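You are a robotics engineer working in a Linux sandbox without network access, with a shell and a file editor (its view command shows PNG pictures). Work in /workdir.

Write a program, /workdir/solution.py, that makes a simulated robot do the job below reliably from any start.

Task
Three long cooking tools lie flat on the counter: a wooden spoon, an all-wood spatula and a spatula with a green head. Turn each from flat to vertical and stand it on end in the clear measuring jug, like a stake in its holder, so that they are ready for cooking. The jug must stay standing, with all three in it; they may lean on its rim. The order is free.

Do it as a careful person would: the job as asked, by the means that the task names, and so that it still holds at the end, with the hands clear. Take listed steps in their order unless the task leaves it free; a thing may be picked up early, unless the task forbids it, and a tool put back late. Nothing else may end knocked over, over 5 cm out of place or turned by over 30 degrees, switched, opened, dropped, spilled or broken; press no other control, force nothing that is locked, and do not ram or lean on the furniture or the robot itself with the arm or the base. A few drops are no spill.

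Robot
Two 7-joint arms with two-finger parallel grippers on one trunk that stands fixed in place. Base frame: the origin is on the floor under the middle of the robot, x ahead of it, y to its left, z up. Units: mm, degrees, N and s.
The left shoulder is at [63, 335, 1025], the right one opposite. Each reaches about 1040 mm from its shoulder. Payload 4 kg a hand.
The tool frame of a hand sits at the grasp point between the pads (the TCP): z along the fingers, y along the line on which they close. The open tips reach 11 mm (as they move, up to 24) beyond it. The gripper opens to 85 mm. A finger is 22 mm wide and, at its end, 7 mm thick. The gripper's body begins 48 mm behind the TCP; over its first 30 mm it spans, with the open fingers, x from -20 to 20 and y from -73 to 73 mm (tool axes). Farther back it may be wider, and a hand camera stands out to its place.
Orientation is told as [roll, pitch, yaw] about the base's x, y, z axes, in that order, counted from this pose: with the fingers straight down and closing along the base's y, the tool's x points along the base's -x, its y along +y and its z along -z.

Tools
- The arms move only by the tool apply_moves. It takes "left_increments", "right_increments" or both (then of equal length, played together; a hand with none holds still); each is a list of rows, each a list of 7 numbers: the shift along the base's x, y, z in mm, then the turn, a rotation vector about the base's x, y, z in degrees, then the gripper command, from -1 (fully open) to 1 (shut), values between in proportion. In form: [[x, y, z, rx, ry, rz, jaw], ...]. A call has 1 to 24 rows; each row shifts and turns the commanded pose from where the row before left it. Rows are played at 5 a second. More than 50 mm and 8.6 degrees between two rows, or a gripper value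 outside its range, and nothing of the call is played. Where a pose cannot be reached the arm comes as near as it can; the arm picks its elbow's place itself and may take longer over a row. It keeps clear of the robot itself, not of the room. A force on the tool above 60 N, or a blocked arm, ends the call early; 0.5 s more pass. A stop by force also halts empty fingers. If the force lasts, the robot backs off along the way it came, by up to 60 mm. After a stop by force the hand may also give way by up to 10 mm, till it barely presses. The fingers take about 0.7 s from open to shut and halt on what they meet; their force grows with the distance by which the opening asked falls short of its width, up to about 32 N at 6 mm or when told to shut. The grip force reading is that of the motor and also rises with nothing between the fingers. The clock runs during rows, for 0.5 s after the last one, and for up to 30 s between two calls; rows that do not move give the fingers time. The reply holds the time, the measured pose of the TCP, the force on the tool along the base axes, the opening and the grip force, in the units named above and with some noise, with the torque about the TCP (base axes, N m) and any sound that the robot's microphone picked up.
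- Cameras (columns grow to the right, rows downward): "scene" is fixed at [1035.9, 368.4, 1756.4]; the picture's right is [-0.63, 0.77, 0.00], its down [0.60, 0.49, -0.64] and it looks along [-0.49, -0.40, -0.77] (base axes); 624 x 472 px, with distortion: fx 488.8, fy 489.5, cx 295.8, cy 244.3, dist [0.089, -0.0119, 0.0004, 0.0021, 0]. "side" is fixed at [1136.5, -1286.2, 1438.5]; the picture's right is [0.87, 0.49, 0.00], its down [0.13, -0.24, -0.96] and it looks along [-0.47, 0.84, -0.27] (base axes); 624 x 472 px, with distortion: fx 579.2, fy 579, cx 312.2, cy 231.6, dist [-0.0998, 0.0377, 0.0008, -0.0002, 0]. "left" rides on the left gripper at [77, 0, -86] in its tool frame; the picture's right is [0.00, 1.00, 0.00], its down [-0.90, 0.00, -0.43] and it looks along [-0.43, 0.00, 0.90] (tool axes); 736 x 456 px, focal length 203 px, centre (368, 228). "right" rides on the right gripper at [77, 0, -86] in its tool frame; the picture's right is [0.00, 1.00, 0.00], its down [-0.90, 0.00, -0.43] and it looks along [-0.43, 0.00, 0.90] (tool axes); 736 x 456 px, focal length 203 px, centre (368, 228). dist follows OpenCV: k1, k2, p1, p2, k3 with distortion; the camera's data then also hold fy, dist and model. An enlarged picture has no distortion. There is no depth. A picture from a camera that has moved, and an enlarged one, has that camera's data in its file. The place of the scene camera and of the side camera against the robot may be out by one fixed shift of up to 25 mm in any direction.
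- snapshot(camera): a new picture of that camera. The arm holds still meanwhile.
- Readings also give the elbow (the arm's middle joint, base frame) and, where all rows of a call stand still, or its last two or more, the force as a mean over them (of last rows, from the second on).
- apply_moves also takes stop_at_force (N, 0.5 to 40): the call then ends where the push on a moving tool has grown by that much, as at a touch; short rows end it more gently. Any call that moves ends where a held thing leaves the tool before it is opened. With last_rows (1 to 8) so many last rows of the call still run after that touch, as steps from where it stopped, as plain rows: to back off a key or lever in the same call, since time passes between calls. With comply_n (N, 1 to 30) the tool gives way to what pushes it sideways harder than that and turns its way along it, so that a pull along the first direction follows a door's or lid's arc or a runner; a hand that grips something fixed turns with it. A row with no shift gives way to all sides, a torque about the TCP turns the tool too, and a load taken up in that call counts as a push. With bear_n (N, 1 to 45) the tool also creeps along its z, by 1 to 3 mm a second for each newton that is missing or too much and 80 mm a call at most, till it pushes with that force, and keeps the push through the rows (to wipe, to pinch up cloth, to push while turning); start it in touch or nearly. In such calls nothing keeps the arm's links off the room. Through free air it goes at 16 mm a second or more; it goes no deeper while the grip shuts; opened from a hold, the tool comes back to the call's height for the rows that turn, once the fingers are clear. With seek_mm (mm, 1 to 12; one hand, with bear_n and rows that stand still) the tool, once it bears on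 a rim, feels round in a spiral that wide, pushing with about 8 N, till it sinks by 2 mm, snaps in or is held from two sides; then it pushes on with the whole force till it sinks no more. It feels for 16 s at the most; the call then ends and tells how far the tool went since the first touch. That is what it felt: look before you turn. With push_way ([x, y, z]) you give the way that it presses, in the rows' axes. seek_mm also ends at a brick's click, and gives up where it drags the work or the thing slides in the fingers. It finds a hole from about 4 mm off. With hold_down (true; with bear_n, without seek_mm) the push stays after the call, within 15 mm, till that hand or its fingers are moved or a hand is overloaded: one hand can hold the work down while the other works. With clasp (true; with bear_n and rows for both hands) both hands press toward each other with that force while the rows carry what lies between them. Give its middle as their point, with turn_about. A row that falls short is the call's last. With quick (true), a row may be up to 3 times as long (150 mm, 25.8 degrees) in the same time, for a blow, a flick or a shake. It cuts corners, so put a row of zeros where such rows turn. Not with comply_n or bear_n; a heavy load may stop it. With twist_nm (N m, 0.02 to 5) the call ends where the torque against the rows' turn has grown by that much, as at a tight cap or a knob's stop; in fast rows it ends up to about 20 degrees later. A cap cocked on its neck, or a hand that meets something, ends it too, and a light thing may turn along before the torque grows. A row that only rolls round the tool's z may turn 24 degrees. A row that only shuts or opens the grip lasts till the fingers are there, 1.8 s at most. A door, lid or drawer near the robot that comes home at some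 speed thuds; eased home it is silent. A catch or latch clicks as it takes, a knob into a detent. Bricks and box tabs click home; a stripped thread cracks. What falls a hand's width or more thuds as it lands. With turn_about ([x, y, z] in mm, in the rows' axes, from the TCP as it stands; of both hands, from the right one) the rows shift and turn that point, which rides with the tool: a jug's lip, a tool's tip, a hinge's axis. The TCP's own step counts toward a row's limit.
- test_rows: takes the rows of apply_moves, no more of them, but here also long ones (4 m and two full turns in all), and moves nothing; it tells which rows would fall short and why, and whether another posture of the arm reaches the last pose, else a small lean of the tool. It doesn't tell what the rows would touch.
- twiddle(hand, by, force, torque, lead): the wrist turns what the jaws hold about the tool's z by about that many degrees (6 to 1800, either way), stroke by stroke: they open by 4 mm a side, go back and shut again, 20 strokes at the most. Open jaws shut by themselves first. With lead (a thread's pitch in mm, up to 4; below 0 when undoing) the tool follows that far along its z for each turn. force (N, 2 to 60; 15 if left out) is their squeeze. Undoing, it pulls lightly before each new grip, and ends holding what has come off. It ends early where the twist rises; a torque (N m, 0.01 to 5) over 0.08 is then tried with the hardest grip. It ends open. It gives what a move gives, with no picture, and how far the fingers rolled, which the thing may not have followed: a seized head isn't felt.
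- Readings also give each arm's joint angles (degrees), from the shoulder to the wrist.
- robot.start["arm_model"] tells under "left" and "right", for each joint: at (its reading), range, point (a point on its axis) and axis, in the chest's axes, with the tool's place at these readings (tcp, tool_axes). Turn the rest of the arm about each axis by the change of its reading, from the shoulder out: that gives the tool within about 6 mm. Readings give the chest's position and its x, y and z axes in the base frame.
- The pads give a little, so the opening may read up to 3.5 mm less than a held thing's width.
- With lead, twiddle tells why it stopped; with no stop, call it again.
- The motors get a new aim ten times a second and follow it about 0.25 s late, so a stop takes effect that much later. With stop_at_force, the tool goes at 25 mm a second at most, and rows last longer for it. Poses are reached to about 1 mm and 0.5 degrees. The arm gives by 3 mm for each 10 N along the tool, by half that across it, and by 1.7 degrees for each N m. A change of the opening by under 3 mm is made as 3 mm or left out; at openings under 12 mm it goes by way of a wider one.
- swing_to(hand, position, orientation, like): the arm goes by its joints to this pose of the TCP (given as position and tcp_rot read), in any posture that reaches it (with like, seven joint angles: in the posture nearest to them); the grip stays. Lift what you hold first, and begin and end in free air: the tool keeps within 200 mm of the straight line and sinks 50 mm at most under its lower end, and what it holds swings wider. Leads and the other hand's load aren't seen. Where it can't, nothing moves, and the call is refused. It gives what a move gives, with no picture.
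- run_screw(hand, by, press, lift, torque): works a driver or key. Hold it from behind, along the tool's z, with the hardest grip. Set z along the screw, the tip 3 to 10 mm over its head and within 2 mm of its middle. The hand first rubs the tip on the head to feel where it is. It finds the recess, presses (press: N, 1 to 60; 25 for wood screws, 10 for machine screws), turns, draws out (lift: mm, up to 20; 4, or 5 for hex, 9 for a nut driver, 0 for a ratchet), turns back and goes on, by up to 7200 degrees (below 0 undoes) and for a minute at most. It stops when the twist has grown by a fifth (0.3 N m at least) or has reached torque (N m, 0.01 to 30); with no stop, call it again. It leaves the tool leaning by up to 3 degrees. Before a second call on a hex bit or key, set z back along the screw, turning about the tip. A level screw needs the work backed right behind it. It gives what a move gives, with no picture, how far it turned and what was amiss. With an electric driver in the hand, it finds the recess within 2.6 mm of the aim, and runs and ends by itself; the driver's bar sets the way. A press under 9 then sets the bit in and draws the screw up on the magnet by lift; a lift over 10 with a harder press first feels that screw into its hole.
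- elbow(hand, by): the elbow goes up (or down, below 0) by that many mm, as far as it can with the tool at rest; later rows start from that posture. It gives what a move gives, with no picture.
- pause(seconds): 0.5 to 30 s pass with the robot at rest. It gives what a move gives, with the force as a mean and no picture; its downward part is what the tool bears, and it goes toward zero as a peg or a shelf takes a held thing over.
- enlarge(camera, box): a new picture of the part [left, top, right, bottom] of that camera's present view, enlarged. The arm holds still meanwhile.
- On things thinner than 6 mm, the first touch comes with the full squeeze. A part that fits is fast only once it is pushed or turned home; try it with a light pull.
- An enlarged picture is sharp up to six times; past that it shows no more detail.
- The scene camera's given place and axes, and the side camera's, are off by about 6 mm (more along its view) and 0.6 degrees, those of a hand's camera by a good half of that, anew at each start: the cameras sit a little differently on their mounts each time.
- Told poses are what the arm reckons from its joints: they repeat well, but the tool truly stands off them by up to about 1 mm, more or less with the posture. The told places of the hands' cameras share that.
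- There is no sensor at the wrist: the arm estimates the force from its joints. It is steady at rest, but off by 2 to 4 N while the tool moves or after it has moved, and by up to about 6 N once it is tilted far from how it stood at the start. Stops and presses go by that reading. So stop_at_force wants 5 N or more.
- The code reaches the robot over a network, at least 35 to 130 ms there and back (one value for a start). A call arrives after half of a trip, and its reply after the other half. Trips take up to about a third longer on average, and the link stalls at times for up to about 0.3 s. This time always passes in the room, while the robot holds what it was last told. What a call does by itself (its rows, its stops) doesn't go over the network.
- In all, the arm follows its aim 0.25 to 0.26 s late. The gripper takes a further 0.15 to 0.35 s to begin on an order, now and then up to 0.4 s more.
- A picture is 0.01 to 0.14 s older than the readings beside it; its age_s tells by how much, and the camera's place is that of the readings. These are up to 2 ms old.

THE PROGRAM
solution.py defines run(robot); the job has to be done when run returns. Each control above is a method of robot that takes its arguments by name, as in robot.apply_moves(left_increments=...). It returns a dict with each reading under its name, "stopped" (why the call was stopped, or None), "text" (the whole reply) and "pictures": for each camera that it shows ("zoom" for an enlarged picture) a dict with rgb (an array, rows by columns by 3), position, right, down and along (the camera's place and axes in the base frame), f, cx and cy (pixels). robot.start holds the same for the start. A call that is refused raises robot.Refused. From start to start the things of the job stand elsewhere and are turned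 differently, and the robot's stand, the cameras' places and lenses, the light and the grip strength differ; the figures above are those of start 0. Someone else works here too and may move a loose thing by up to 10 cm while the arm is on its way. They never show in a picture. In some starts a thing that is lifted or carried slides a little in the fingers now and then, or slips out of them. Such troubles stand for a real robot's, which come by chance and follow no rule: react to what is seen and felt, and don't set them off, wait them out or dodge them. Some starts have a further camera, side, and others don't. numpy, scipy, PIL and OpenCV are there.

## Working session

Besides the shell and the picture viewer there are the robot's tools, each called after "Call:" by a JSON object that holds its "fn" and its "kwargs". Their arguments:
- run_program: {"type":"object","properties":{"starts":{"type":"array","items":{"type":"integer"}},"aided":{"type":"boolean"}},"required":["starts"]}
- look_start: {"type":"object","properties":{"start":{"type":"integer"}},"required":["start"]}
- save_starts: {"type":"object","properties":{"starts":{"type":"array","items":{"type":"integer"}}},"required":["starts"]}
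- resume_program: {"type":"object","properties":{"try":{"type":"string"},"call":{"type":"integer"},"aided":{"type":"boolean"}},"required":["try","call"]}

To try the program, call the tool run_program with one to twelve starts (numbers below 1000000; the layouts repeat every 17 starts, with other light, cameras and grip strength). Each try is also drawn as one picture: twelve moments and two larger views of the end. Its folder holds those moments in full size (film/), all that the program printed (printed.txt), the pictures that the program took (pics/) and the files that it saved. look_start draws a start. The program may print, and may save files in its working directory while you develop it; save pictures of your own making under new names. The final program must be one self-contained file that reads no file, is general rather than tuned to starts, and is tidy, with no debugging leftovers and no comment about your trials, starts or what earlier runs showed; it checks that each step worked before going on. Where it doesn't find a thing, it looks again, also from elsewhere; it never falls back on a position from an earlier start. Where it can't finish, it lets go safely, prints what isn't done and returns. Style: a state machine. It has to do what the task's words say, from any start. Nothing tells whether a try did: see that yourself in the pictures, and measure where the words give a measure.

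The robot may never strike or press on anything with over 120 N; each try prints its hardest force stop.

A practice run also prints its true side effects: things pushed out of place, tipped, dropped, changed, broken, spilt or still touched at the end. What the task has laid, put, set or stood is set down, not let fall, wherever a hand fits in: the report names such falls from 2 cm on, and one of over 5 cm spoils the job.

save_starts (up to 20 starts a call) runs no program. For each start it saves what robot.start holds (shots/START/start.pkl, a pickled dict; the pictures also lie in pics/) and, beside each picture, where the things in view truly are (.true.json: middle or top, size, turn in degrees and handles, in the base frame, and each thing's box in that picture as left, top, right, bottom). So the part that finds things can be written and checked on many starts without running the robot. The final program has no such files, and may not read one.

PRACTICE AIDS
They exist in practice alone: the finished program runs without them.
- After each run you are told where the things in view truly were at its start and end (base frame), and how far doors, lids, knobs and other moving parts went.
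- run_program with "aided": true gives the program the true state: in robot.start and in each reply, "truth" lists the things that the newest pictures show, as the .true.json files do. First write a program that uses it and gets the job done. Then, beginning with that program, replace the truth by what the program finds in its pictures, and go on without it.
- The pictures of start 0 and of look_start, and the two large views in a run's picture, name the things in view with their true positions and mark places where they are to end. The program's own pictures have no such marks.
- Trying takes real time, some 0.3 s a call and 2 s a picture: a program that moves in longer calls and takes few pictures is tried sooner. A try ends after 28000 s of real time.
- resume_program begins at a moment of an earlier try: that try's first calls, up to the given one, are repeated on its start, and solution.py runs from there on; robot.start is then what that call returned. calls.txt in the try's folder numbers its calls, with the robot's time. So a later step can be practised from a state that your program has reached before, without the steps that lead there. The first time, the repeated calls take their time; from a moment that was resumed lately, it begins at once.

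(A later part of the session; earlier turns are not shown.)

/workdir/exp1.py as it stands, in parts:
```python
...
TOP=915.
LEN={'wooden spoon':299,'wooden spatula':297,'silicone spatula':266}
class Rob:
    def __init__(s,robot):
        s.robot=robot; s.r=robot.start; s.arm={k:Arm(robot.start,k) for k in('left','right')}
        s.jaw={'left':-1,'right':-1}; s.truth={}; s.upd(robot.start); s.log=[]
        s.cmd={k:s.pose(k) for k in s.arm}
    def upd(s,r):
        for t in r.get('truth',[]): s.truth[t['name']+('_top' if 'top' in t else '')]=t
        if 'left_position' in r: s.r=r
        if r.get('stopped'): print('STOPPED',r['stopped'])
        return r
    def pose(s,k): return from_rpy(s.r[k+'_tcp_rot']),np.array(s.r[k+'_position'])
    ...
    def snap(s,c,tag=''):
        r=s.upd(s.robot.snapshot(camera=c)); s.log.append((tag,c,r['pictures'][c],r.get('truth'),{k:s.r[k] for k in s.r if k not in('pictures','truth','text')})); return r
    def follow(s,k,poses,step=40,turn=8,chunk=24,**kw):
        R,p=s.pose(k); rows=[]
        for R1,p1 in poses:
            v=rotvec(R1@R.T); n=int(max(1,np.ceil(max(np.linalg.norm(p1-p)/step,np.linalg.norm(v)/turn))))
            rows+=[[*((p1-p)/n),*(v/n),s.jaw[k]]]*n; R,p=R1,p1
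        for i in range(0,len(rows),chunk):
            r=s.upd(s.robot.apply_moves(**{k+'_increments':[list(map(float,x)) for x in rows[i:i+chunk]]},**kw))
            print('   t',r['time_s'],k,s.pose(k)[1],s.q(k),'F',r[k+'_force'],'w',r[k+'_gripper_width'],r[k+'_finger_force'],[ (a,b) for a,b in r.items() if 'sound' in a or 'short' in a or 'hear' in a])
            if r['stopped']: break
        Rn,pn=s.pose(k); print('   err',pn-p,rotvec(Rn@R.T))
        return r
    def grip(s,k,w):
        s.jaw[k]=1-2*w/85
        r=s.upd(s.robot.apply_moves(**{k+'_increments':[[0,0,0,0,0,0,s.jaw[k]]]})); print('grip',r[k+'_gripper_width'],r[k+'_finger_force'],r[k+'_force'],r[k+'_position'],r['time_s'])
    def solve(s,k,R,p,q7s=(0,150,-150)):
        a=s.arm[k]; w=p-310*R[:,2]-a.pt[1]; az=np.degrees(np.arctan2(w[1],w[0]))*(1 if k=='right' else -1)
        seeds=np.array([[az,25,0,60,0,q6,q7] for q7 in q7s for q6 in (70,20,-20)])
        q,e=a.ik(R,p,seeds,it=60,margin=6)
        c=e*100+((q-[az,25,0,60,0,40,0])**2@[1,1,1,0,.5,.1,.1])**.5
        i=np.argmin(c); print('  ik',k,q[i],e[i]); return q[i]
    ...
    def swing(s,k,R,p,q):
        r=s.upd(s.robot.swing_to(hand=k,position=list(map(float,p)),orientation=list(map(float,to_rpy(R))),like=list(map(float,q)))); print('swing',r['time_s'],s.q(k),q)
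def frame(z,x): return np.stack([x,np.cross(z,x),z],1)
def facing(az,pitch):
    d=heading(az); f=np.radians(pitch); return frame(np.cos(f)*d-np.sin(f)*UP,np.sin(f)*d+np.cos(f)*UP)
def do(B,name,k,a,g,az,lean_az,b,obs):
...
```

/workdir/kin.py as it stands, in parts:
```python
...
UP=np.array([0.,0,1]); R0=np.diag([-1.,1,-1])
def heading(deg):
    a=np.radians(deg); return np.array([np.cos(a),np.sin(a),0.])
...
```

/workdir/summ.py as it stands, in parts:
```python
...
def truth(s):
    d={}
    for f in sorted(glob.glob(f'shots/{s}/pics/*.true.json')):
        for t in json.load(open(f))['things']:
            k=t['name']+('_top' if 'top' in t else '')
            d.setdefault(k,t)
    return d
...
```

```bash
cd /workdir; for s in 7 9 6; do echo "######## $s"; grep -v '^   err' runs/004_start$s/printed.txt | sed -e "s/'size'.*'yaw'/yaw/" -e "s/'handles.*//" | cut -c1-200 | head -62; done
```

```text
######## 7
  ik right [ 14.9 -10.3   4.7 127.4 -91.7  36.5 108.9] 7.780891725321581e-13
   t 5.5 right [ 449.7  -73.  1190.1] [ -82.4   28.  -118.6  126.2  -68.2    1.2   94.7] F [2.3, 1.9, -1.4] w 85.1 0.1 []
===== silicone spatula left 20 235
  ik left [ 47.1  24.8   7.8  73.2  10.4  67.1 136.7] 3.282867794458572e-13
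   t 8.5 left [ 526.    -0.9 1078.6] [ 39.2  24.3  -3.6  72.8  14.2  67.6 134.7] F [-3.0, 2.7, 8.7] w 40.3 0.1 []
{'name': 'silicone spatula', 'centre': [636.0, 0.0, 921.0], yaw: 0.0, 'tilt': 0, 'foot_top_z': [915.0, 928.0], 
STOPPED stopped in row 4 (right hand): the force on the tool passed its limit at 62 N (the readings are from after the stop) (hand on the other arm); the commanded pose is now the measured one
   t 9.9 left [ 521.5  -13.  1042.3] [ 35.4  25.8  -5.7  76.3   8.5  62.1 137.9] F [-2.3, -0.9, -0.9] w 40.3 0.1 []
STOPPED stopped in row 5 (left hand): the force on the tool changed by as much as was asked (hand on the other arm); the commanded pose now lies on the row's line, as far along as the tool got
   t 11.4 left [ 523.1  -10.7 1041. ] [ 36.   25.6  -5.4  77.1   9.8  61.4 136.9] F [-0.2, 0.1, -0.3] w 40.3 0.1 []
touch z 1041.0 planned 942.0148444754442
   t 12.2 left [ 527.1    0.3 1047.2] [ 40.   25.5  -2.9  76.7  15.6  63.4 132.3] F [2.3, 3.1, 4.5] w 40.3 0.2 []
grip 0.0 24.4 [2.2, 3.3, 4.8] [526.6, 0.7, 1046.9] 13.5
   t 15.5 left [ 505.2   -1.  1170.3] [ 42.7  23.3  -3.9  57.9  17.1  85.2 134.4] F [0.2, -0.8, -0.8] w 0.0 24.4 []
{'name': 'silicone spatula', 'centre': [636.0, 0.0, 921.0], yaw: 0.0, 'tilt': 0, 'foot_top_z': [915.0, 928.0], 
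  ik left [-34.2  -6.5  -6.9  92.8 -68.9  74.8  80.2] 6.721721378397706e-13
   t 17.8 left [ 493.3   93.3 1182.3] [ 20.9  13.2   0.4  69.7 -13.   81.8 117. ] F [-0.3, 1.0, -1.8] w 0.0 24.9 []
   t 20.1 left [ 491.1  154.9 1252. ] [  5.4   3.1   8.9  81.1 -40.7  78.9  98.5] F [-1.6, -1.4, -1.3] w 0.0 24.6 []
   t 22.2 left [ 504.7  240.9 1356.7] [ -4.5  -7.4  18.1  93.3 -64.7  70.5  78. ] F [0.7, -0.2, -1.9] w 0.0 24.6 []
   t 23.2 left [ 547.   196.6 1327.3] [ -0.8  -3.5  12.8  95.4 -66.9  60.1  80.1] F [-0.7, 0.9, -1.3] w 0.0 24.9 []
{'name': 'silicone spatula', 'centre': [636.0, 0.0, 921.0], yaw: 0.0, 'tilt': 0, 'foot_top_z': [915.0, 928.0], 
   t 26.3 left [ 578.4  165.6 1191.3] [  4.2   4.    9.3 104.4 -66.4  46.7  87.8] F [-1.2, -1.6, -1.7] w 0.0 24.3 []
   t 28.5 left [ 578.6  166.6 1176.1] [  3.6   4.7   9.2 106.7 -69.7  46.2  92. ] F [1.0, 0.0, -2.3] w 0.0 24.9 []
{'name': 'silicone spatula', 'centre': [636.0, 0.0, 921.0], yaw: 0.0, 'tilt': 0, 'foot_top_z': [915.0, 928.0], 
grip 34.7 0.1 [1.0, 0.0, -2.2] [578.8, 167.0, 1176.2] 29.9
   t 32.5 left [ 464.5  280.5 1252. ] [ -3.9  -9.4  24.4 105.2 -57.   71.4  87. ] F [-0.9, -0.2, -2.8] w 34.7 0.0 []
{'name': 'silicone spatula', 'centre': [636.0, 0.0, 921.0], yaw: 0.0, 'tilt': 0, 'foot_top_z': [915.0, 928.0], 
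{'name': 'measuring jug', 'centre': [620.0, 140.0, 987.0], yaw: 76.0, 'tilt': 0, 'foot_top_z': [915.0, 1060.0], 
  ik left [-62.5   3.4 -16.1 115.1 -68.5  85.6 118.6] 4.861162986218539e-13
   t 35.7 left [ 449.9  324.6 1189.1] [-11.8   2.2  36.9 116.4 -69.2  88.3 119.5] F [-0.2, 0.0, -1.7] w 84.8 0.0 []
===== wooden spatula right 20 245
  ik right [ 33.6  16.4   3.7  85.6  10.1  61.  146.2] 2.616963875124044e-13
   t 41.1 right [ 531.6 -109.8 1072.6] [  2.8  21.3 -40.7  84.1  28.8  66.  131.2] F [1.2, 1.4, -0.3] w 40.3 0.1 []
{'name': 'wooden spatula', 'centre': [636.0, -110.0, 921.0], yaw: 0.0, 'tilt': 0, 'foot_top_z': [915.0, 926.0], 
   t 42.3 right [ 532.1 -109.2  954.1] [  6.4  27.1 -35.6  98.8  38.1  48.  120. ] F [-1.5, 1.4, 0.7] w 40.3 0.1 []
   t 44.7 right [ 531.7 -111.   939.6] [  6.9  27.9 -34.6 100.5  39.7  45.6 118.3] F [-0.7, 0.2, 5.5] w 40.3 0.2 []
touch z 939.6 planned 942.0148444754442
   t 45.4 right [ 531.8 -110.2  939.7] [  6.5  28.1 -34.9 100.3  39.2  45.7 118.9] F [0.4, 0.9, 2.4] w 40.3 0.5 []
grip 12.8 36.4 [-0.2, -0.9, 3.9] [532.1, -109.9, 941.1] 46.8
   t 48.8 right [ 511.5 -109.7 1069.7] [  2.   18.9 -41.6  87.8  27.9  64.4 130.4] F [1.1, 1.4, -0.8] w 12.4 35.8 []
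{'name': 'wooden spatula', 'centre': [616.0, -110.0, 1046.0], yaw: 0.0, 'tilt': 5, 'foot_top_z': [1033.0, 1058.0], 
  ik right [ 26.5   9.   -9.   75.3 -18.8  27.5  21.4] 1.874312488375249e-13
   t 51.0 right [ 533.6  -16.8 1128.5] [  6.2  16.6 -36.9  83.4  16.   52.7  91.3] F [-0.5, 0.1, -0.7] w 12.4 35.6 []
   t 53.2 right [ 558.6   54.1 1230.4] [  9.9  13.8 -31.6  78.7   3.4  40.3  52.9] F [1.8, 0.5, -2.7] w 12.4 36.0 []
   t 55.6 right [ 577.9   86.1 1366.9] [ 12.9  10.3 -26.1  74.7 -10.5  26.8  15.6] F [1.7, 1.1, -2.3] w 12.4 35.7 []
   t 56.7 right [ 620.3  128.4 1336.2] [ 21.5  18.2 -21.   69.6  -1.8  23.9   8.9] F [2.6, 1.3, -2.9] w 12.4 35.8 []
{'name': 'wooden spatula', 'centre': [637.0, 144.0, 1232.0], yaw: 45.0, 'tilt': 91, 'foot_top_z': [1084.0, 1381.0], 
   t 59.8 right [ 652.   159.8 1180.4] [ 27.7  28.5 -15.   73.6  -0.2  19.1   8.6] F [1.0, 0.4, -0.9] w 12.4 35.8 []
   t 61.8 right [ 651.3  159.4 1172.1] [ 28.1  28.4 -14.3  75.8  -0.1  16.1   8. ] F [1.4, 1.1, 2.4] w 12.4 35.9 []
{'name': 'wooden spatula', 'centre': [655.0, 163.0, 1066.0], yaw: -135.0, 'tilt': 82, 'foot_top_z': [918.0, 1214.0], 
grip 35.3 0.0 [1.3, 1.2, -2.4] [651.2, 159.6, 1168.2] 63.0
   t 65.6 right [ 537.1   46.7 1243.5] [  8.    5.7 -27.9  93.4 -16.4  23.   21.9] F [2.6, 1.7, -2.4] w 35.3 0.1 []
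{'name': 'wooden spatula', 'centre': [653.0, 163.0, 1066.0], yaw: -131.0, 'tilt': 82, 'foot_top_z': [918.0, 1214.0], 
{'name': 'measuring jug', 'centre': [620.0, 140.0, 987.0], yaw: 76.0, 'tilt': 0, 'foot_top_z': [915.0, 1060.0], 
===== wooden spoon right 20 245
  ik right [ 15.7  10.7  -0.9  93.2   6.9  57.1 160.6] 5.846831918860839e-13
   t 71.2 right [ 532.9 -220.2 1072.4] [-13.3  14.1 -37.8  92.   18.8  59.3 150.6] F [0.3, 2.1, 0.1] w 40.0 0.0 []
{'name': 'wooden spoon', 'centre': [636.0, -220.0, 923.0], yaw: 0.0, 'tilt': 0, 'foot_top_z': [915.0, 931.0], 
   t 72.4 right [ 532.5 -219.8  954.3] [ -8.2  21.  -32.9 106.7  29.2  40.1 138.9] F [-1.3, 0.9, -1.0] w 40.0 0.0 []
STOPPED stopped in row 9 (right hand): the force on the tool changed by as much as was asked; the commanded pose now lies on the row's line, as far along as the tool got
   t 75.2 right [ 532.7 -219.4  939.8] [ -7.3  22.1 -31.8 108.1  31.   37.8 137.1] F [-0.7, 1.3, 0.3] w 40.0 0.1 []
touch z 939.8 planned 942.0148444754442
######## 9
  ik right [ -9.7  22.3 -55.4 101.1  -6.4  -3.2  25.6] 5.680703004492474e-13
   t 5.7 right [ 573.3   91.1 1189.9] [  12.8   15.3  -23.   101.8 -107.9   12.6  119.4] F [-0.2, -1.1, 0.2] w 85.3 0.1 []
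===== silicone spatula left 20 235
  ik left [ 27.   30.9   2.8  63.3   7.4  67.8 153.4] 1.3186712247073365e-13
   t 8.6 left [ 639.9  105.  1078.6] [ 13.   28.4 -18.7  69.1  17.5  62.4 150. ] F [-17.6, 17.8, 5.8] w 39.9 0.0 []
{'name': 'silicone spatula', 'centre': [753.0, 100.0, 921.0], yaw: 0.0, 'tilt': 0, 'foot_top_z': [915.0, 928.0], 
   t 9.4 left [ 640.1  104.1 1071. ] [ 13.   28.9 -18.7  69.5  17.5  61.9 149.5] F [-16.8, 15.2, 10.2] w 39.9 0.1 []
STOPPED stopped in row 1 (right hand): the arm was blocked (hand on the other arm); the commanded pose is now the measured one
   t 10.2 left [ 641.6  104.6 1069.2] [ 11.6  28.8 -19.4  70.2  16.5  60.6 150.9] F [2.3, 1.1, -0.3] w 39.9 0.1 []
touch z 1069.2 planned 942.0148444754442
   t 11.0 left [ 643.1  106.5 1070.6] [ 15.5  30.9 -17.1  65.5  19.5  66.7 147.1] F [-3.2, 12.1, -3.5] w 39.9 0.0 []
grip 0.0 33.8 [-3.5, 12.6, -3.9] [643.0, 106.2, 1070.2] 12.3
   t 14.3 left [ 621.6   93.5 1204.4] [ 23.3  35.1 -15.6  31.9  21.6  98.8 149.5] F [1.7, -0.9, 0.1] w 0.0 33.7 []
{'name': 'silicone spatula', 'centre': [753.0, 100.0, 921.0], yaw: 0.0, 'tilt': 0, 'foot_top_z': [915.0, 928.0], 
  ik left [-58.3  22.1 -28.7  62.4 -57.8  81.4  78.4] 3.4814533593947407e-13
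   t 16.5 left [ 628.2  196.4 1201. ] [ -3.7  30.8 -19.5  41.7  -5.2  93.2 126. ] F [0.6, -0.2, 0.4] w 0.0 34.2 []
   t 18.6 left [ 624.2  295.5 1257.5] [-28.9  26.  -20.   51.9 -33.5  88.1 103.1] F [2.4, -0.7, 1.7] w 0.0 34.1 []
   t 20.9 left [ 606.9  423.3 1356. ] [-52.   20.9 -17.7  62.2 -62.6  84.6  79.8] F [0.4, -1.1, 1.5] w 0.0 34.4 []
   t 21.9 left [ 650.3  380.1 1324. ] [-45.3  21.8 -18.8  66.8 -61.6  75.   81.7] F [0.4, -1.7, 2.7] w 0.0 34.4 []
{'name': 'silicone spatula', 'centre': [753.0, 100.0, 921.0], yaw: 0.0, 'tilt': 0, 'foot_top_z': [915.0, 928.0], 
   t 24.9 left [ 681.2  349.6 1192.3] [-36.9  25.2 -17.3  77.1 -54.5  62.6  87.3] F [0.8, -2.3, 1.8] w 0.0 34.4 []
   t 26.8 left [ 680.5  349.3 1180. ] [-37.2  25.5 -17.6  79.  -55.3  61.2  89.3] F [0.6, -1.4, 1.9] w 0.0 34.4 []
{'name': 'silicone spatula', 'centre': [753.0, 100.0, 921.0], yaw: 0.0, 'tilt': 0, 'foot_top_z': [915.0, 928.0], 
grip 34.9 0.1 [0.6, -1.4, 1.9] [680.5, 349.3, 1180.0] 28.2
   t 30.8 left [ 566.1  462.4 1255.7] [-54.8  19.6 -13.8  73.1 -55.6  85.7  90.3] F [2.0, -0.7, 1.4] w 34.9 0.1 []
{'name': 'silicone spatula', 'centre': [753.0, 100.0, 921.0], yaw: 0.0, 'tilt': 0, 'foot_top_z': [915.0, 928.0], 
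{'name': 'measuring jug', 'centre': [750.0, 300.0, 987.0], yaw: 51.0, 'tilt': 0, 'foot_top_z': [915.0, 1060.0], 
  ik left [-70.2  33.5 -35.8  78.3 -52.5  79.  102.7] 6.325737039577627e-14
   t 33.9 left [ 573.9  488.3 1189.5] [-59.1  30.2 -16.1  78.4 -61.4  86.6 107.2] F [0.0, -0.9, 1.7] w 85.3 0.1 []
===== wooden spatula right -12 245
  ik right [   9.6   73.5   42.3    8.   121.1 -111.  -169. ] 305.85705805494797
   t 40.7 right [ 894.1 -217.5 1450.4] [  12.6   92.2  175.3   60.6 -175.4   23.6   -6. ] F [2.3, -1.7, 0.6] w 39.9 0.0 []
   t 42.2 right [ 891.6 -208.5 1444.4] [  13.2   92.9  175.4   61.8 -175.3   24.5   -6. ] F [1.3, -1.1, 1.7] w 39.9 0.0 []
   t 43.5 right [ 910.8 -202.9 1463.7] [  19.2   87.2  167.    52.9 -156.8   20.8    1.8] F [1.3, -1.9, 2.2] w 39.9 0.1 []
{'name': 'wooden spatula', 'centre': [714.0, -27.0, 921.0], yaw: 175.0, 'tilt': 0, 'foot_top_z': [915.0, 926.0], 
   t 47.5 right [ 816.7  -56.3 1017.5] [  26.8   68.1  126.5    2.2 -113.7   90.2  -26.6] F [-1.3, 0.5, 0.0] w 39.9 0.1 []
   t 53.0 right [803.8 -49.  973.7] [  26.5   70.9  128.2    2.3 -118.7   91.9  -27.2] F [-1.4, -0.6, -0.7] w 39.9 0.0 []
   t 57.5 right [792.7 -43.6 941.7] [  26.5   73.   127.9    2.4 -120.4   93.1  -27.8] F [-0.2, 0.9, 0.1] w 39.9 0.0 []
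touch z 941.7 planned 941.4625710166067
   t 58.2 right [792.7 -43.7 941.4] [  26.5   73.   127.9    2.5 -120.4   93.1  -27.7] F [0.0, 1.2, 0.0] w 39.9 0.0 []
grip 12.4 43.0 [1.2, -0.2, 1.3] [792.7, -43.8, 942.2] 59.8
   t 60.5 right [790.1 -43.7 949.3] [  26.4   72.3  127.4    2.4 -120.2   93.7  -27.7] F [-0.6, -0.4, -2.4] w 12.4 43.2 []
{'name': 'wooden spatula', 'centre': [711.0, -37.0, 928.0], yaw: 176.0, 'tilt': 6, 'foot_top_z': [919.0, 937.0], 
  ik right [ 36.   40.9  -7.1  61.3  11.  -24.1  -6.3] 3.3180791052758554e-13
   t 62.7 right [ 929.5  -67.2 1156.7] [  27.5   69.7  134.2   19.8 -127.    68.3  -24.5] F [-0.3, -0.5, -1.1] w 12.0 42.7 []
   t 64.9 right [ 913.2   29.9 1255.5] [  42.2   81.9  139.6   49.4 -142.2   49.4    3.5] F [0.4, -0.8, 0.1] w 12.0 42.9 []
   t 67.2 right [ 746.1  231.4 1333.2] [  58.3   84.8  139.5   62.3 -167.9   48.3   34.3] F [1.8, -0.7, 0.4] w 12.0 43.0 []
   t 68.1 right [ 721.8  253.1 1344.3] [  60.8   84.   137.4   62.8 -170.4   47.8   39.4] F [0.8, -1.5, 0.7] w 12.0 42.4 []
   t 69.0 right [ 764.4  295.4 1313.1] [  56.5   83.9  135.8   47.2 -173.5   35.2   41.7] F [-1.3, -1.7, 0.1] w 12.0 43.1 []
{'name': 'wooden spatula', 'centre': [783.0, 314.0, 1224.0], yaw: 33.0, 'tilt': 93, 'foot_top_z': [1076.0, 1373.0], 
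STOPPED stopped in row 12 (right hand): the held thing left the tool; the commanded pose is now the measured one
   t 74.0 right [ 792.9  325.6 1155.7] [  54.3   65.8   46.9   44.  -156.    23.8  114.6] F [-0.5, -0.7, 0.4] w 0.0 32.9 [('heard', 'thud, thud, thud')]
   t 76.0 right [ 792.7  324.2 1141.9] [  54.9   66.8   48.1   45.5 -158.9   25.2  116.3] F [0.4, -1.3, 1.1] w 0.0 33.0 []
{'name': 'wooden spatula', 'centre': [1039.0, 551.0, 6.0], yaw: 45.0, 'tilt': 160, 'foot_top_z': [-10.0, 21.0], 
grip 34.9 0.1 [0.4, -1.3, 1.1] [792.8, 324.2, 1141.9] 77.2
   t 79.8 right [ 672.3  204.  1178.8] [  70.4   47.1   55.9   91.5 -160.3   48.2  126.9] F [1.2, -1.9, -0.1] w 34.9 0.0 []
{'name': 'wooden spatula', 'centre': [1039.0, 551.0, 6.0], yaw: 45.0, 'tilt': 160, 'foot_top_z': [-10.0, 21.0], 
{'name': 'measuring jug', 'centre': [750.0, 300.0, 987.0], yaw: 51.0, 'tilt': 0, 'foot_top_z': [915.0, 1060.0], 
===== wooden spoon right 20 245
  ik right [ 21.8  30.7  -2.8  63.7  10.2  67.5 153.6] 4.592056650487476e-13
   t 85.4 right [ 650.3 -119.9 1073.5] [ 47.5  35.4  49.   64.4 -24.6  70.9 175.7] F [-1.1, 0.6, -1.3] w 39.9 0.0 []
{'name': 'wooden spoon', 'centre': [753.0, -120.0, 923.0], yaw: 0.0, 'tilt': 0, 'foot_top_z': [915.0, 931.0], 
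######## 6
  ik right [ -3.   -0.4 -23.5 118.7  79.1 -28.1 -67. ] 3.7838250570177124e-13
   t 7.0 right [ 580.   -73.2 1222.7] [ 86.7  -3.5  62.2 114.   54.2  -4.7 -17.3] F [2.6, 1.2, -1.3] w 85.2 0.0 []
   t 8.6 right [ 497.5  -10.3 1189.8] [111.5 -17.9  74.9 121.1  56.8  -6.3 -36.1] F [3.1, -0.7, -1.2] w 85.2 0.0 []
===== silicone spatula left 20 235
  ik left [ 32.2  31.7   3.1  61.9   7.5  68.5 152.5] 9.810392796673083e-14
   t 11.6 left [ 626.1   48.1 1071.5] [ 29.8  32.2  -1.7  61.2  10.7  69.3 150.5] F [-0.7, 1.1, 0.1] w 40.0 0.0 []
{'name': 'silicone spatula', 'centre': [735.0, 41.0, 921.0], yaw: -4.0, 'tilt': 0, 'foot_top_z': [915.0, 928.0], 
   t 12.9 left [625.1  49.5 954. ] [ 29.3  35.6  -2.1  77.3  13.1  49.7 146.1] F [-1.0, 0.4, -0.7] w 40.0 0.1 []
   t 15.3 left [626.2  48.6 938.7] [ 29.3  36.6  -2.1  78.4  13.5  47.6 145.4] F [-0.3, 1.3, 2.9] w 40.4 0.8 []
touch z 938.7 planned 942.0148444754442
   t 16.1 left [625.5  48.6 939.2] [ 30.6  36.5  -0.3  78.4  12.5  47.7 146.6] F [0.4, 1.4, 0.1] w 40.0 0.0 []
grip 0.0 26.2 [0.2, -0.3, -0.2] [625.3, 48.1, 939.7] 17.6
   t 19.6 left [ 606.1   49.3 1071.7] [ 29.9  29.3  -3.   66.1  11.5  67.3 148.7] F [-0.9, -0.3, -1.6] w 0.0 26.5 []
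{'name': 'silicone spatula', 'centre': [787.0, 31.0, 921.0], yaw: -4.0, 'tilt': 0, 'foot_top_z': [915.0, 928.0], 
  ik left [-32.6   9.7 -20.3  76.9 -61.3  61.6  73.7] 4.1511884294342236e-13
   t 21.9 left [ 608.3  100.2 1126.9] [ 14.4  22.5  -0.4  69.5 -16.8  66.5 126.3] F [-1.5, 0.5, -0.9] w 0.0 26.8 []
   t 24.1 left [ 620.5  154.4 1228.6] [  0.   15.4   2.3  73.7 -43.1  66.4 102.2] F [-1.8, -1.5, -1.6] w 0.0 26.1 []
   t 26.3 left [ 627.3  230.  1356.9] [-11.2   8.6   6.5  77.1 -66.5  66.2  75.3] F [-1.6, 0.9, -3.6] w 0.0 26.3 []
   t 27.3 left [ 669.3  186.2 1326.8] [ -6.1  12.8   3.7  77.7 -67.   56.9  77. ] F [-3.1, -0.7, -2.1] w 0.0 25.8 []
{'name': 'silicone spatula', 'centre': [787.0, 31.0, 921.0], yaw: -4.0, 'tilt': 0, 'foot_top_z': [915.0, 928.0], 
   t 30.5 left [ 700.4  157.6 1170.9] [  1.   20.8   4.8  86.5 -66.7  46.2  85.7] F [-1.8, -0.3, -0.9] w 0.0 26.9 []
   t 32.5 left [ 700.2  156.2 1158.9] [  0.7  21.3   4.1  88.1 -68.4  45.   88.2] F [-1.4, -0.6, -1.9] w 0.0 26.7 []
{'name': 'silicone spatula', 'centre': [787.0, 31.0, 921.0], yaw: -4.0, 'tilt': 0, 'foot_top_z': [915.0, 928.0], 
grip 34.8 0.1 [-1.5, -0.5, -1.9] [700.3, 156.2, 1158.8] 34.0
   t 36.6 left [ 586.1  270.  1234.1] [-12.2   6.7  10.3  93.1 -62.4  65.8  87.1] F [0.0, -0.5, -2.5] w 34.8 0.1 []
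{'name': 'silicone spatula', 'centre': [787.0, 31.0, 921.0], yaw: -4.0, 'tilt': 0, 'foot_top_z': [915.0, 928.0], 
{'name': 'measuring jug', 'centre': [677.0, 197.0, 987.0], yaw: 32.0, 'tilt': 0, 'foot_top_z': [915.0, 1060.0], 
  ik left [-68.4  14.8 -25.  102.6 -64.6  82.3 114.9] 2.775635764177274e-13
   t 40.0 left [ 498.9  388.5 1189.7] [-33.5  13.3  18.4 103.7 -71.   92.8 119.3] F [-2.3, -2.0, -1.5] w 85.2 0.0 []
===== wooden spatula right 20 245
  ik right [ 33.5  29.6   4.4  65.5   8.3  67.7 148. ] 2.379548387737156e-13
   t 45.5 right [ 615.3  -59.5 1100.9] [175.1 -48.2  91.7  71.3  75.8  91.7 101.3] F [1.2, 0.3, -0.8] w 40.0 0.0 []
   t 46.5 right [ 614.5  -60.9 1084.9] [175.4 -51.4  89.9  68.8  75.3  94.3 109.1] F [0.2, -1.6, 0.1] w 40.0 0.1 []
{'name': 'wooden spatula', 'centre': [716.0, -60.0, 921.0], yaw: 0.0, 'tilt': 0, 'foot_top_z': [915.0, 926.0], 
   t 48.1 right [610.4 -59.8 954.4] [172.9 -60.6  93.9  82.2  79.7  85.1 105.3] F [1.0, -0.9, -0.1] w 40.0 0.0 []
   t 50.5 right [613.1 -60.1 939.3] [172.7 -61.7  94.8  83.3  80.8  83.7 104.4] F [0.1, -1.5, 3.5] w 40.0 0.0 []
touch z 939.3 planned 942.0148444754442
   t 51.3 right [612.  -60.1 939.8] [172.9 -61.6  94.9  83.3  80.7  83.9 103.8] F [0.5, -0.4, 0.9] w 40.0 0.0 []
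grip 12.4 35.0 [0.6, 0.2, 2.4] [611.8, -59.6, 940.8] 52.7
   t 54.7 right [ 592.5  -60.8 1071. ] [174.5 -52.2  88.3  71.1  72.8  95.4 112.8] F [1.9, -0.3, -1.0] w 12.4 34.9 []
{'name': 'wooden spatula', 'centre': [696.0, -62.0, 1050.0], yaw: 0.0, 'tilt': 7, 'foot_top_z': [1040.0, 1061.0], 
  ik right [33.2 19.9 -6.6 60.8 -8.9 30.  11.7] 7.391306979791051e-13
   t 57.0 right [ 565.7 -116.  1300.2] [146.1 -39.5  62.5  68.8  60.9  85.1  87.6] F [0.8, -0.5, -1.7] w 12.4 34.7 []
   t 59.2 right [ 451.5  -49.9 1486. ] [131.4 -24.9  42.9  66.   58.1  74.3  49.6] F [0.5, 0.1, -1.7] w 12.4 34.4 []
   t 61.6 right [ 496.9  140.7 1436.4] [173.6 -17.3  99.4  64.4  47.6  48.    5.8] F [1.9, 0.3, -0.2] w 12.4 34.2 []
   t 62.8 right [ 521.8  146.7 1421.6] [175.3 -25.3  91.   64.4  62.6  51.7  -6.4] F [1.2, 0.1, -0.5] w 12.4 34.6 []
   t 63.6 right [ 526.1  147.6 1420.6] [175.4 -25.8  91.2  64.1  62.5  51.3  -6.6] F [1.8, 1.1, -1.9] w 12.4 34.4 []
{'name': 'wooden spatula', 'centre': [571.0, 133.0, 1326.0], yaw: -42.0, 'tilt': 90, 'foot_top_z': [1179.0, 1472.0], 
   t 65.2 right [ 552.6  154.3 1386.9] [175.3 -30.1  90.7  68.   69.1  48.1 -15.9] F [1.4, 0.3, -1.1] w 12.4 34.7 []
   t 67.1 right [ 557.4  154.5 1382.1] [175.2 -28.9  94.1  68.6  66.6  45.4 -16.3] F [2.2, 0.7, -2.0] w 12.4 34.7 []
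   t 68.3 right [ 560.8  154.8 1379.5] [175.  -29.1  94.4  69.2  67.   44.3 -17.1] F [2.1, -0.6, -0.6] w 12.4 34.8 []
   t 69.5 right [ 563.3  154.6 1377.4] [175.5 -29.5  94.5  68.9  67.6  45.  -17.9] F [1.0, -0.9, -1.6] w 12.4 34.8 []
   t 70.6 right [ 566.4  154.2 1374.8] [175.  -29.8  94.4  69.5  68.2  44.2 -18.6] F [2.1, 0.8, -0.7] w 12.4 34.9 []
   t 71.9 right [ 569.1  153.8 1373. ] [175.4 -30.1  94.5  69.2  68.7  44.7 -19.2] F [1.1, 0.2, -0.8] w 12.4 34.1 []
   t 73.0 right [ 572.   153.6 1370.7] [175.  -30.4  94.5  69.8  69.3  43.9 -20. ] F [2.4, 1.1, -1.2] w 12.4 34.8 []
{'name': 'wooden spatula', 'centre': [608.0, 148.0, 1271.0], yaw: -43.0, 'tilt': 91, 'foot_top_z': [1121.0, 1421.0], 
grip 35.2 0.1 [2.4, 1.0, -0.7] [572.1, 153.6, 1370.7] 74.4
   t 77.1 right [ 453.9   37.8 1434.5] [135.1 -24.4  51.9  80.2  60.   54.4 -18.9] F [1.6, 0.8, -1.3] w 35.2 0.0 [('heard', 'thud, thud')]
{'name': 'wooden spatula', 'centre': [441.0, -133.0, 6.0], yaw: 57.0, 'tilt': 160, 'foot_top_z': [-10.0, 21.0], 
{'name': 'measuring jug', 'centre': [677.0, 197.0, 987.0], yaw: 32.0, 'tilt': 0, 'foot_top_z': [915.0, 1060.0], 
===== wooden spoon right -12 245
  ik right [  -3.7   74.1   40.4    8.   122.9 -111.  -169. ] 296.56280916348953
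```

```bash
cd /workdir; python3 - <<'E'
src=open('exp1.py').read()
src=src[:src.index('def do(')]
src=src.replace("print('   t',r['time_s']","s.verbose and print('   t',r['time_s']").replace("print('   err'","s.verbose and print('   err'").replace("class Rob:","class Rob:\n    verbose=False")
open('explib.py','w').write(src)
E
cat > exp2.py <<'E'
def inhand(B,k,name):
    t=B.truth[name]; R,p=B.pose(k); c=np.array(t['centre']); h=np.array(t['handles'][0]); u=(c-h)/np.linalg.norm(c-h)
    print('    t',B.r['time_s'],'tcp z',p[2],'centre in hand',R.T@(c-p),'tilt',t['tilt'],'z',t['foot_top_z'],'w',B.r[k+'_gripper_width'],B.r[k+'_finger_force'])
def run(robot):
    B=Rob(robot); name='silicone spatula'; k='left'
    R=facing(0,60); p=np.array([430,-420,1200.]); q=B.solve('right',R,p,(0,)); B.swing('right',R,p,q)
    for g,a in [(235,20),(235,20),(200,20),(235,30),(140,10),(235,5)]:
        B.snap('left')
        t=B.truth[name]; u=heading(t['yaw']); L=LEN[name]; c=np.array(t['centre']); c[2]=TOP+6
        ar=np.radians(a); R=frame(np.sin(ar)*u-np.cos(ar)*UP,-np.cos(ar)*u-np.sin(ar)*UP)
        kk=(24*np.cos(ar)+11*abs(np.sin(ar))+.7-6)/np.cos(ar)
        tip=c+u*L/2; p=tip-g*u-kk*R[:,2]
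        print('=====',g,a,t['centre'],t['yaw'])
        B.jaw[k]=1-2*40/85
        if B.pose(k)[1][2]>1090:
            q=B.solve(k,R,p+UP*130); B.swing(k,R,p+UP*130,q)
        for h in (130,100,70,40,10):
            B.follow(k,[(R,p+UP*h)]); print('  h',h,B.truth[name]['centre'])
        B.follow(k,[(R,p-UP*7)],step=2,stop_at_force=6)
        z=B.pose(k)[1][2]; print('touch z',z,'planned',p[2],B.truth[name]['centre'])
        p[2]=z+2
        B.follow(k,[(R,p)]); B.grip(k,0); inhand(B,k,name)
        ok=B.r[k+'_gripper_width']>5
        for h in (15,30,60,100,130):
            if not ok: break
            r=B.follow(k,[(R,p+UP*h)],step=15); inhand(B,k,name)
            if r['stopped']: ok=False
        if ok:
            B.upd(robot.pause(seconds=3)); inhand(B,k,name)
            B.follow(k,[(R,p+UP*2)],step=20); inhand(B,k,name)
        B.grip(k,40); B.follow(k,[(R,p+UP*130)])
E
cat kin.py explib.py exp2.py > solution.py
```

```text
(no output)
```

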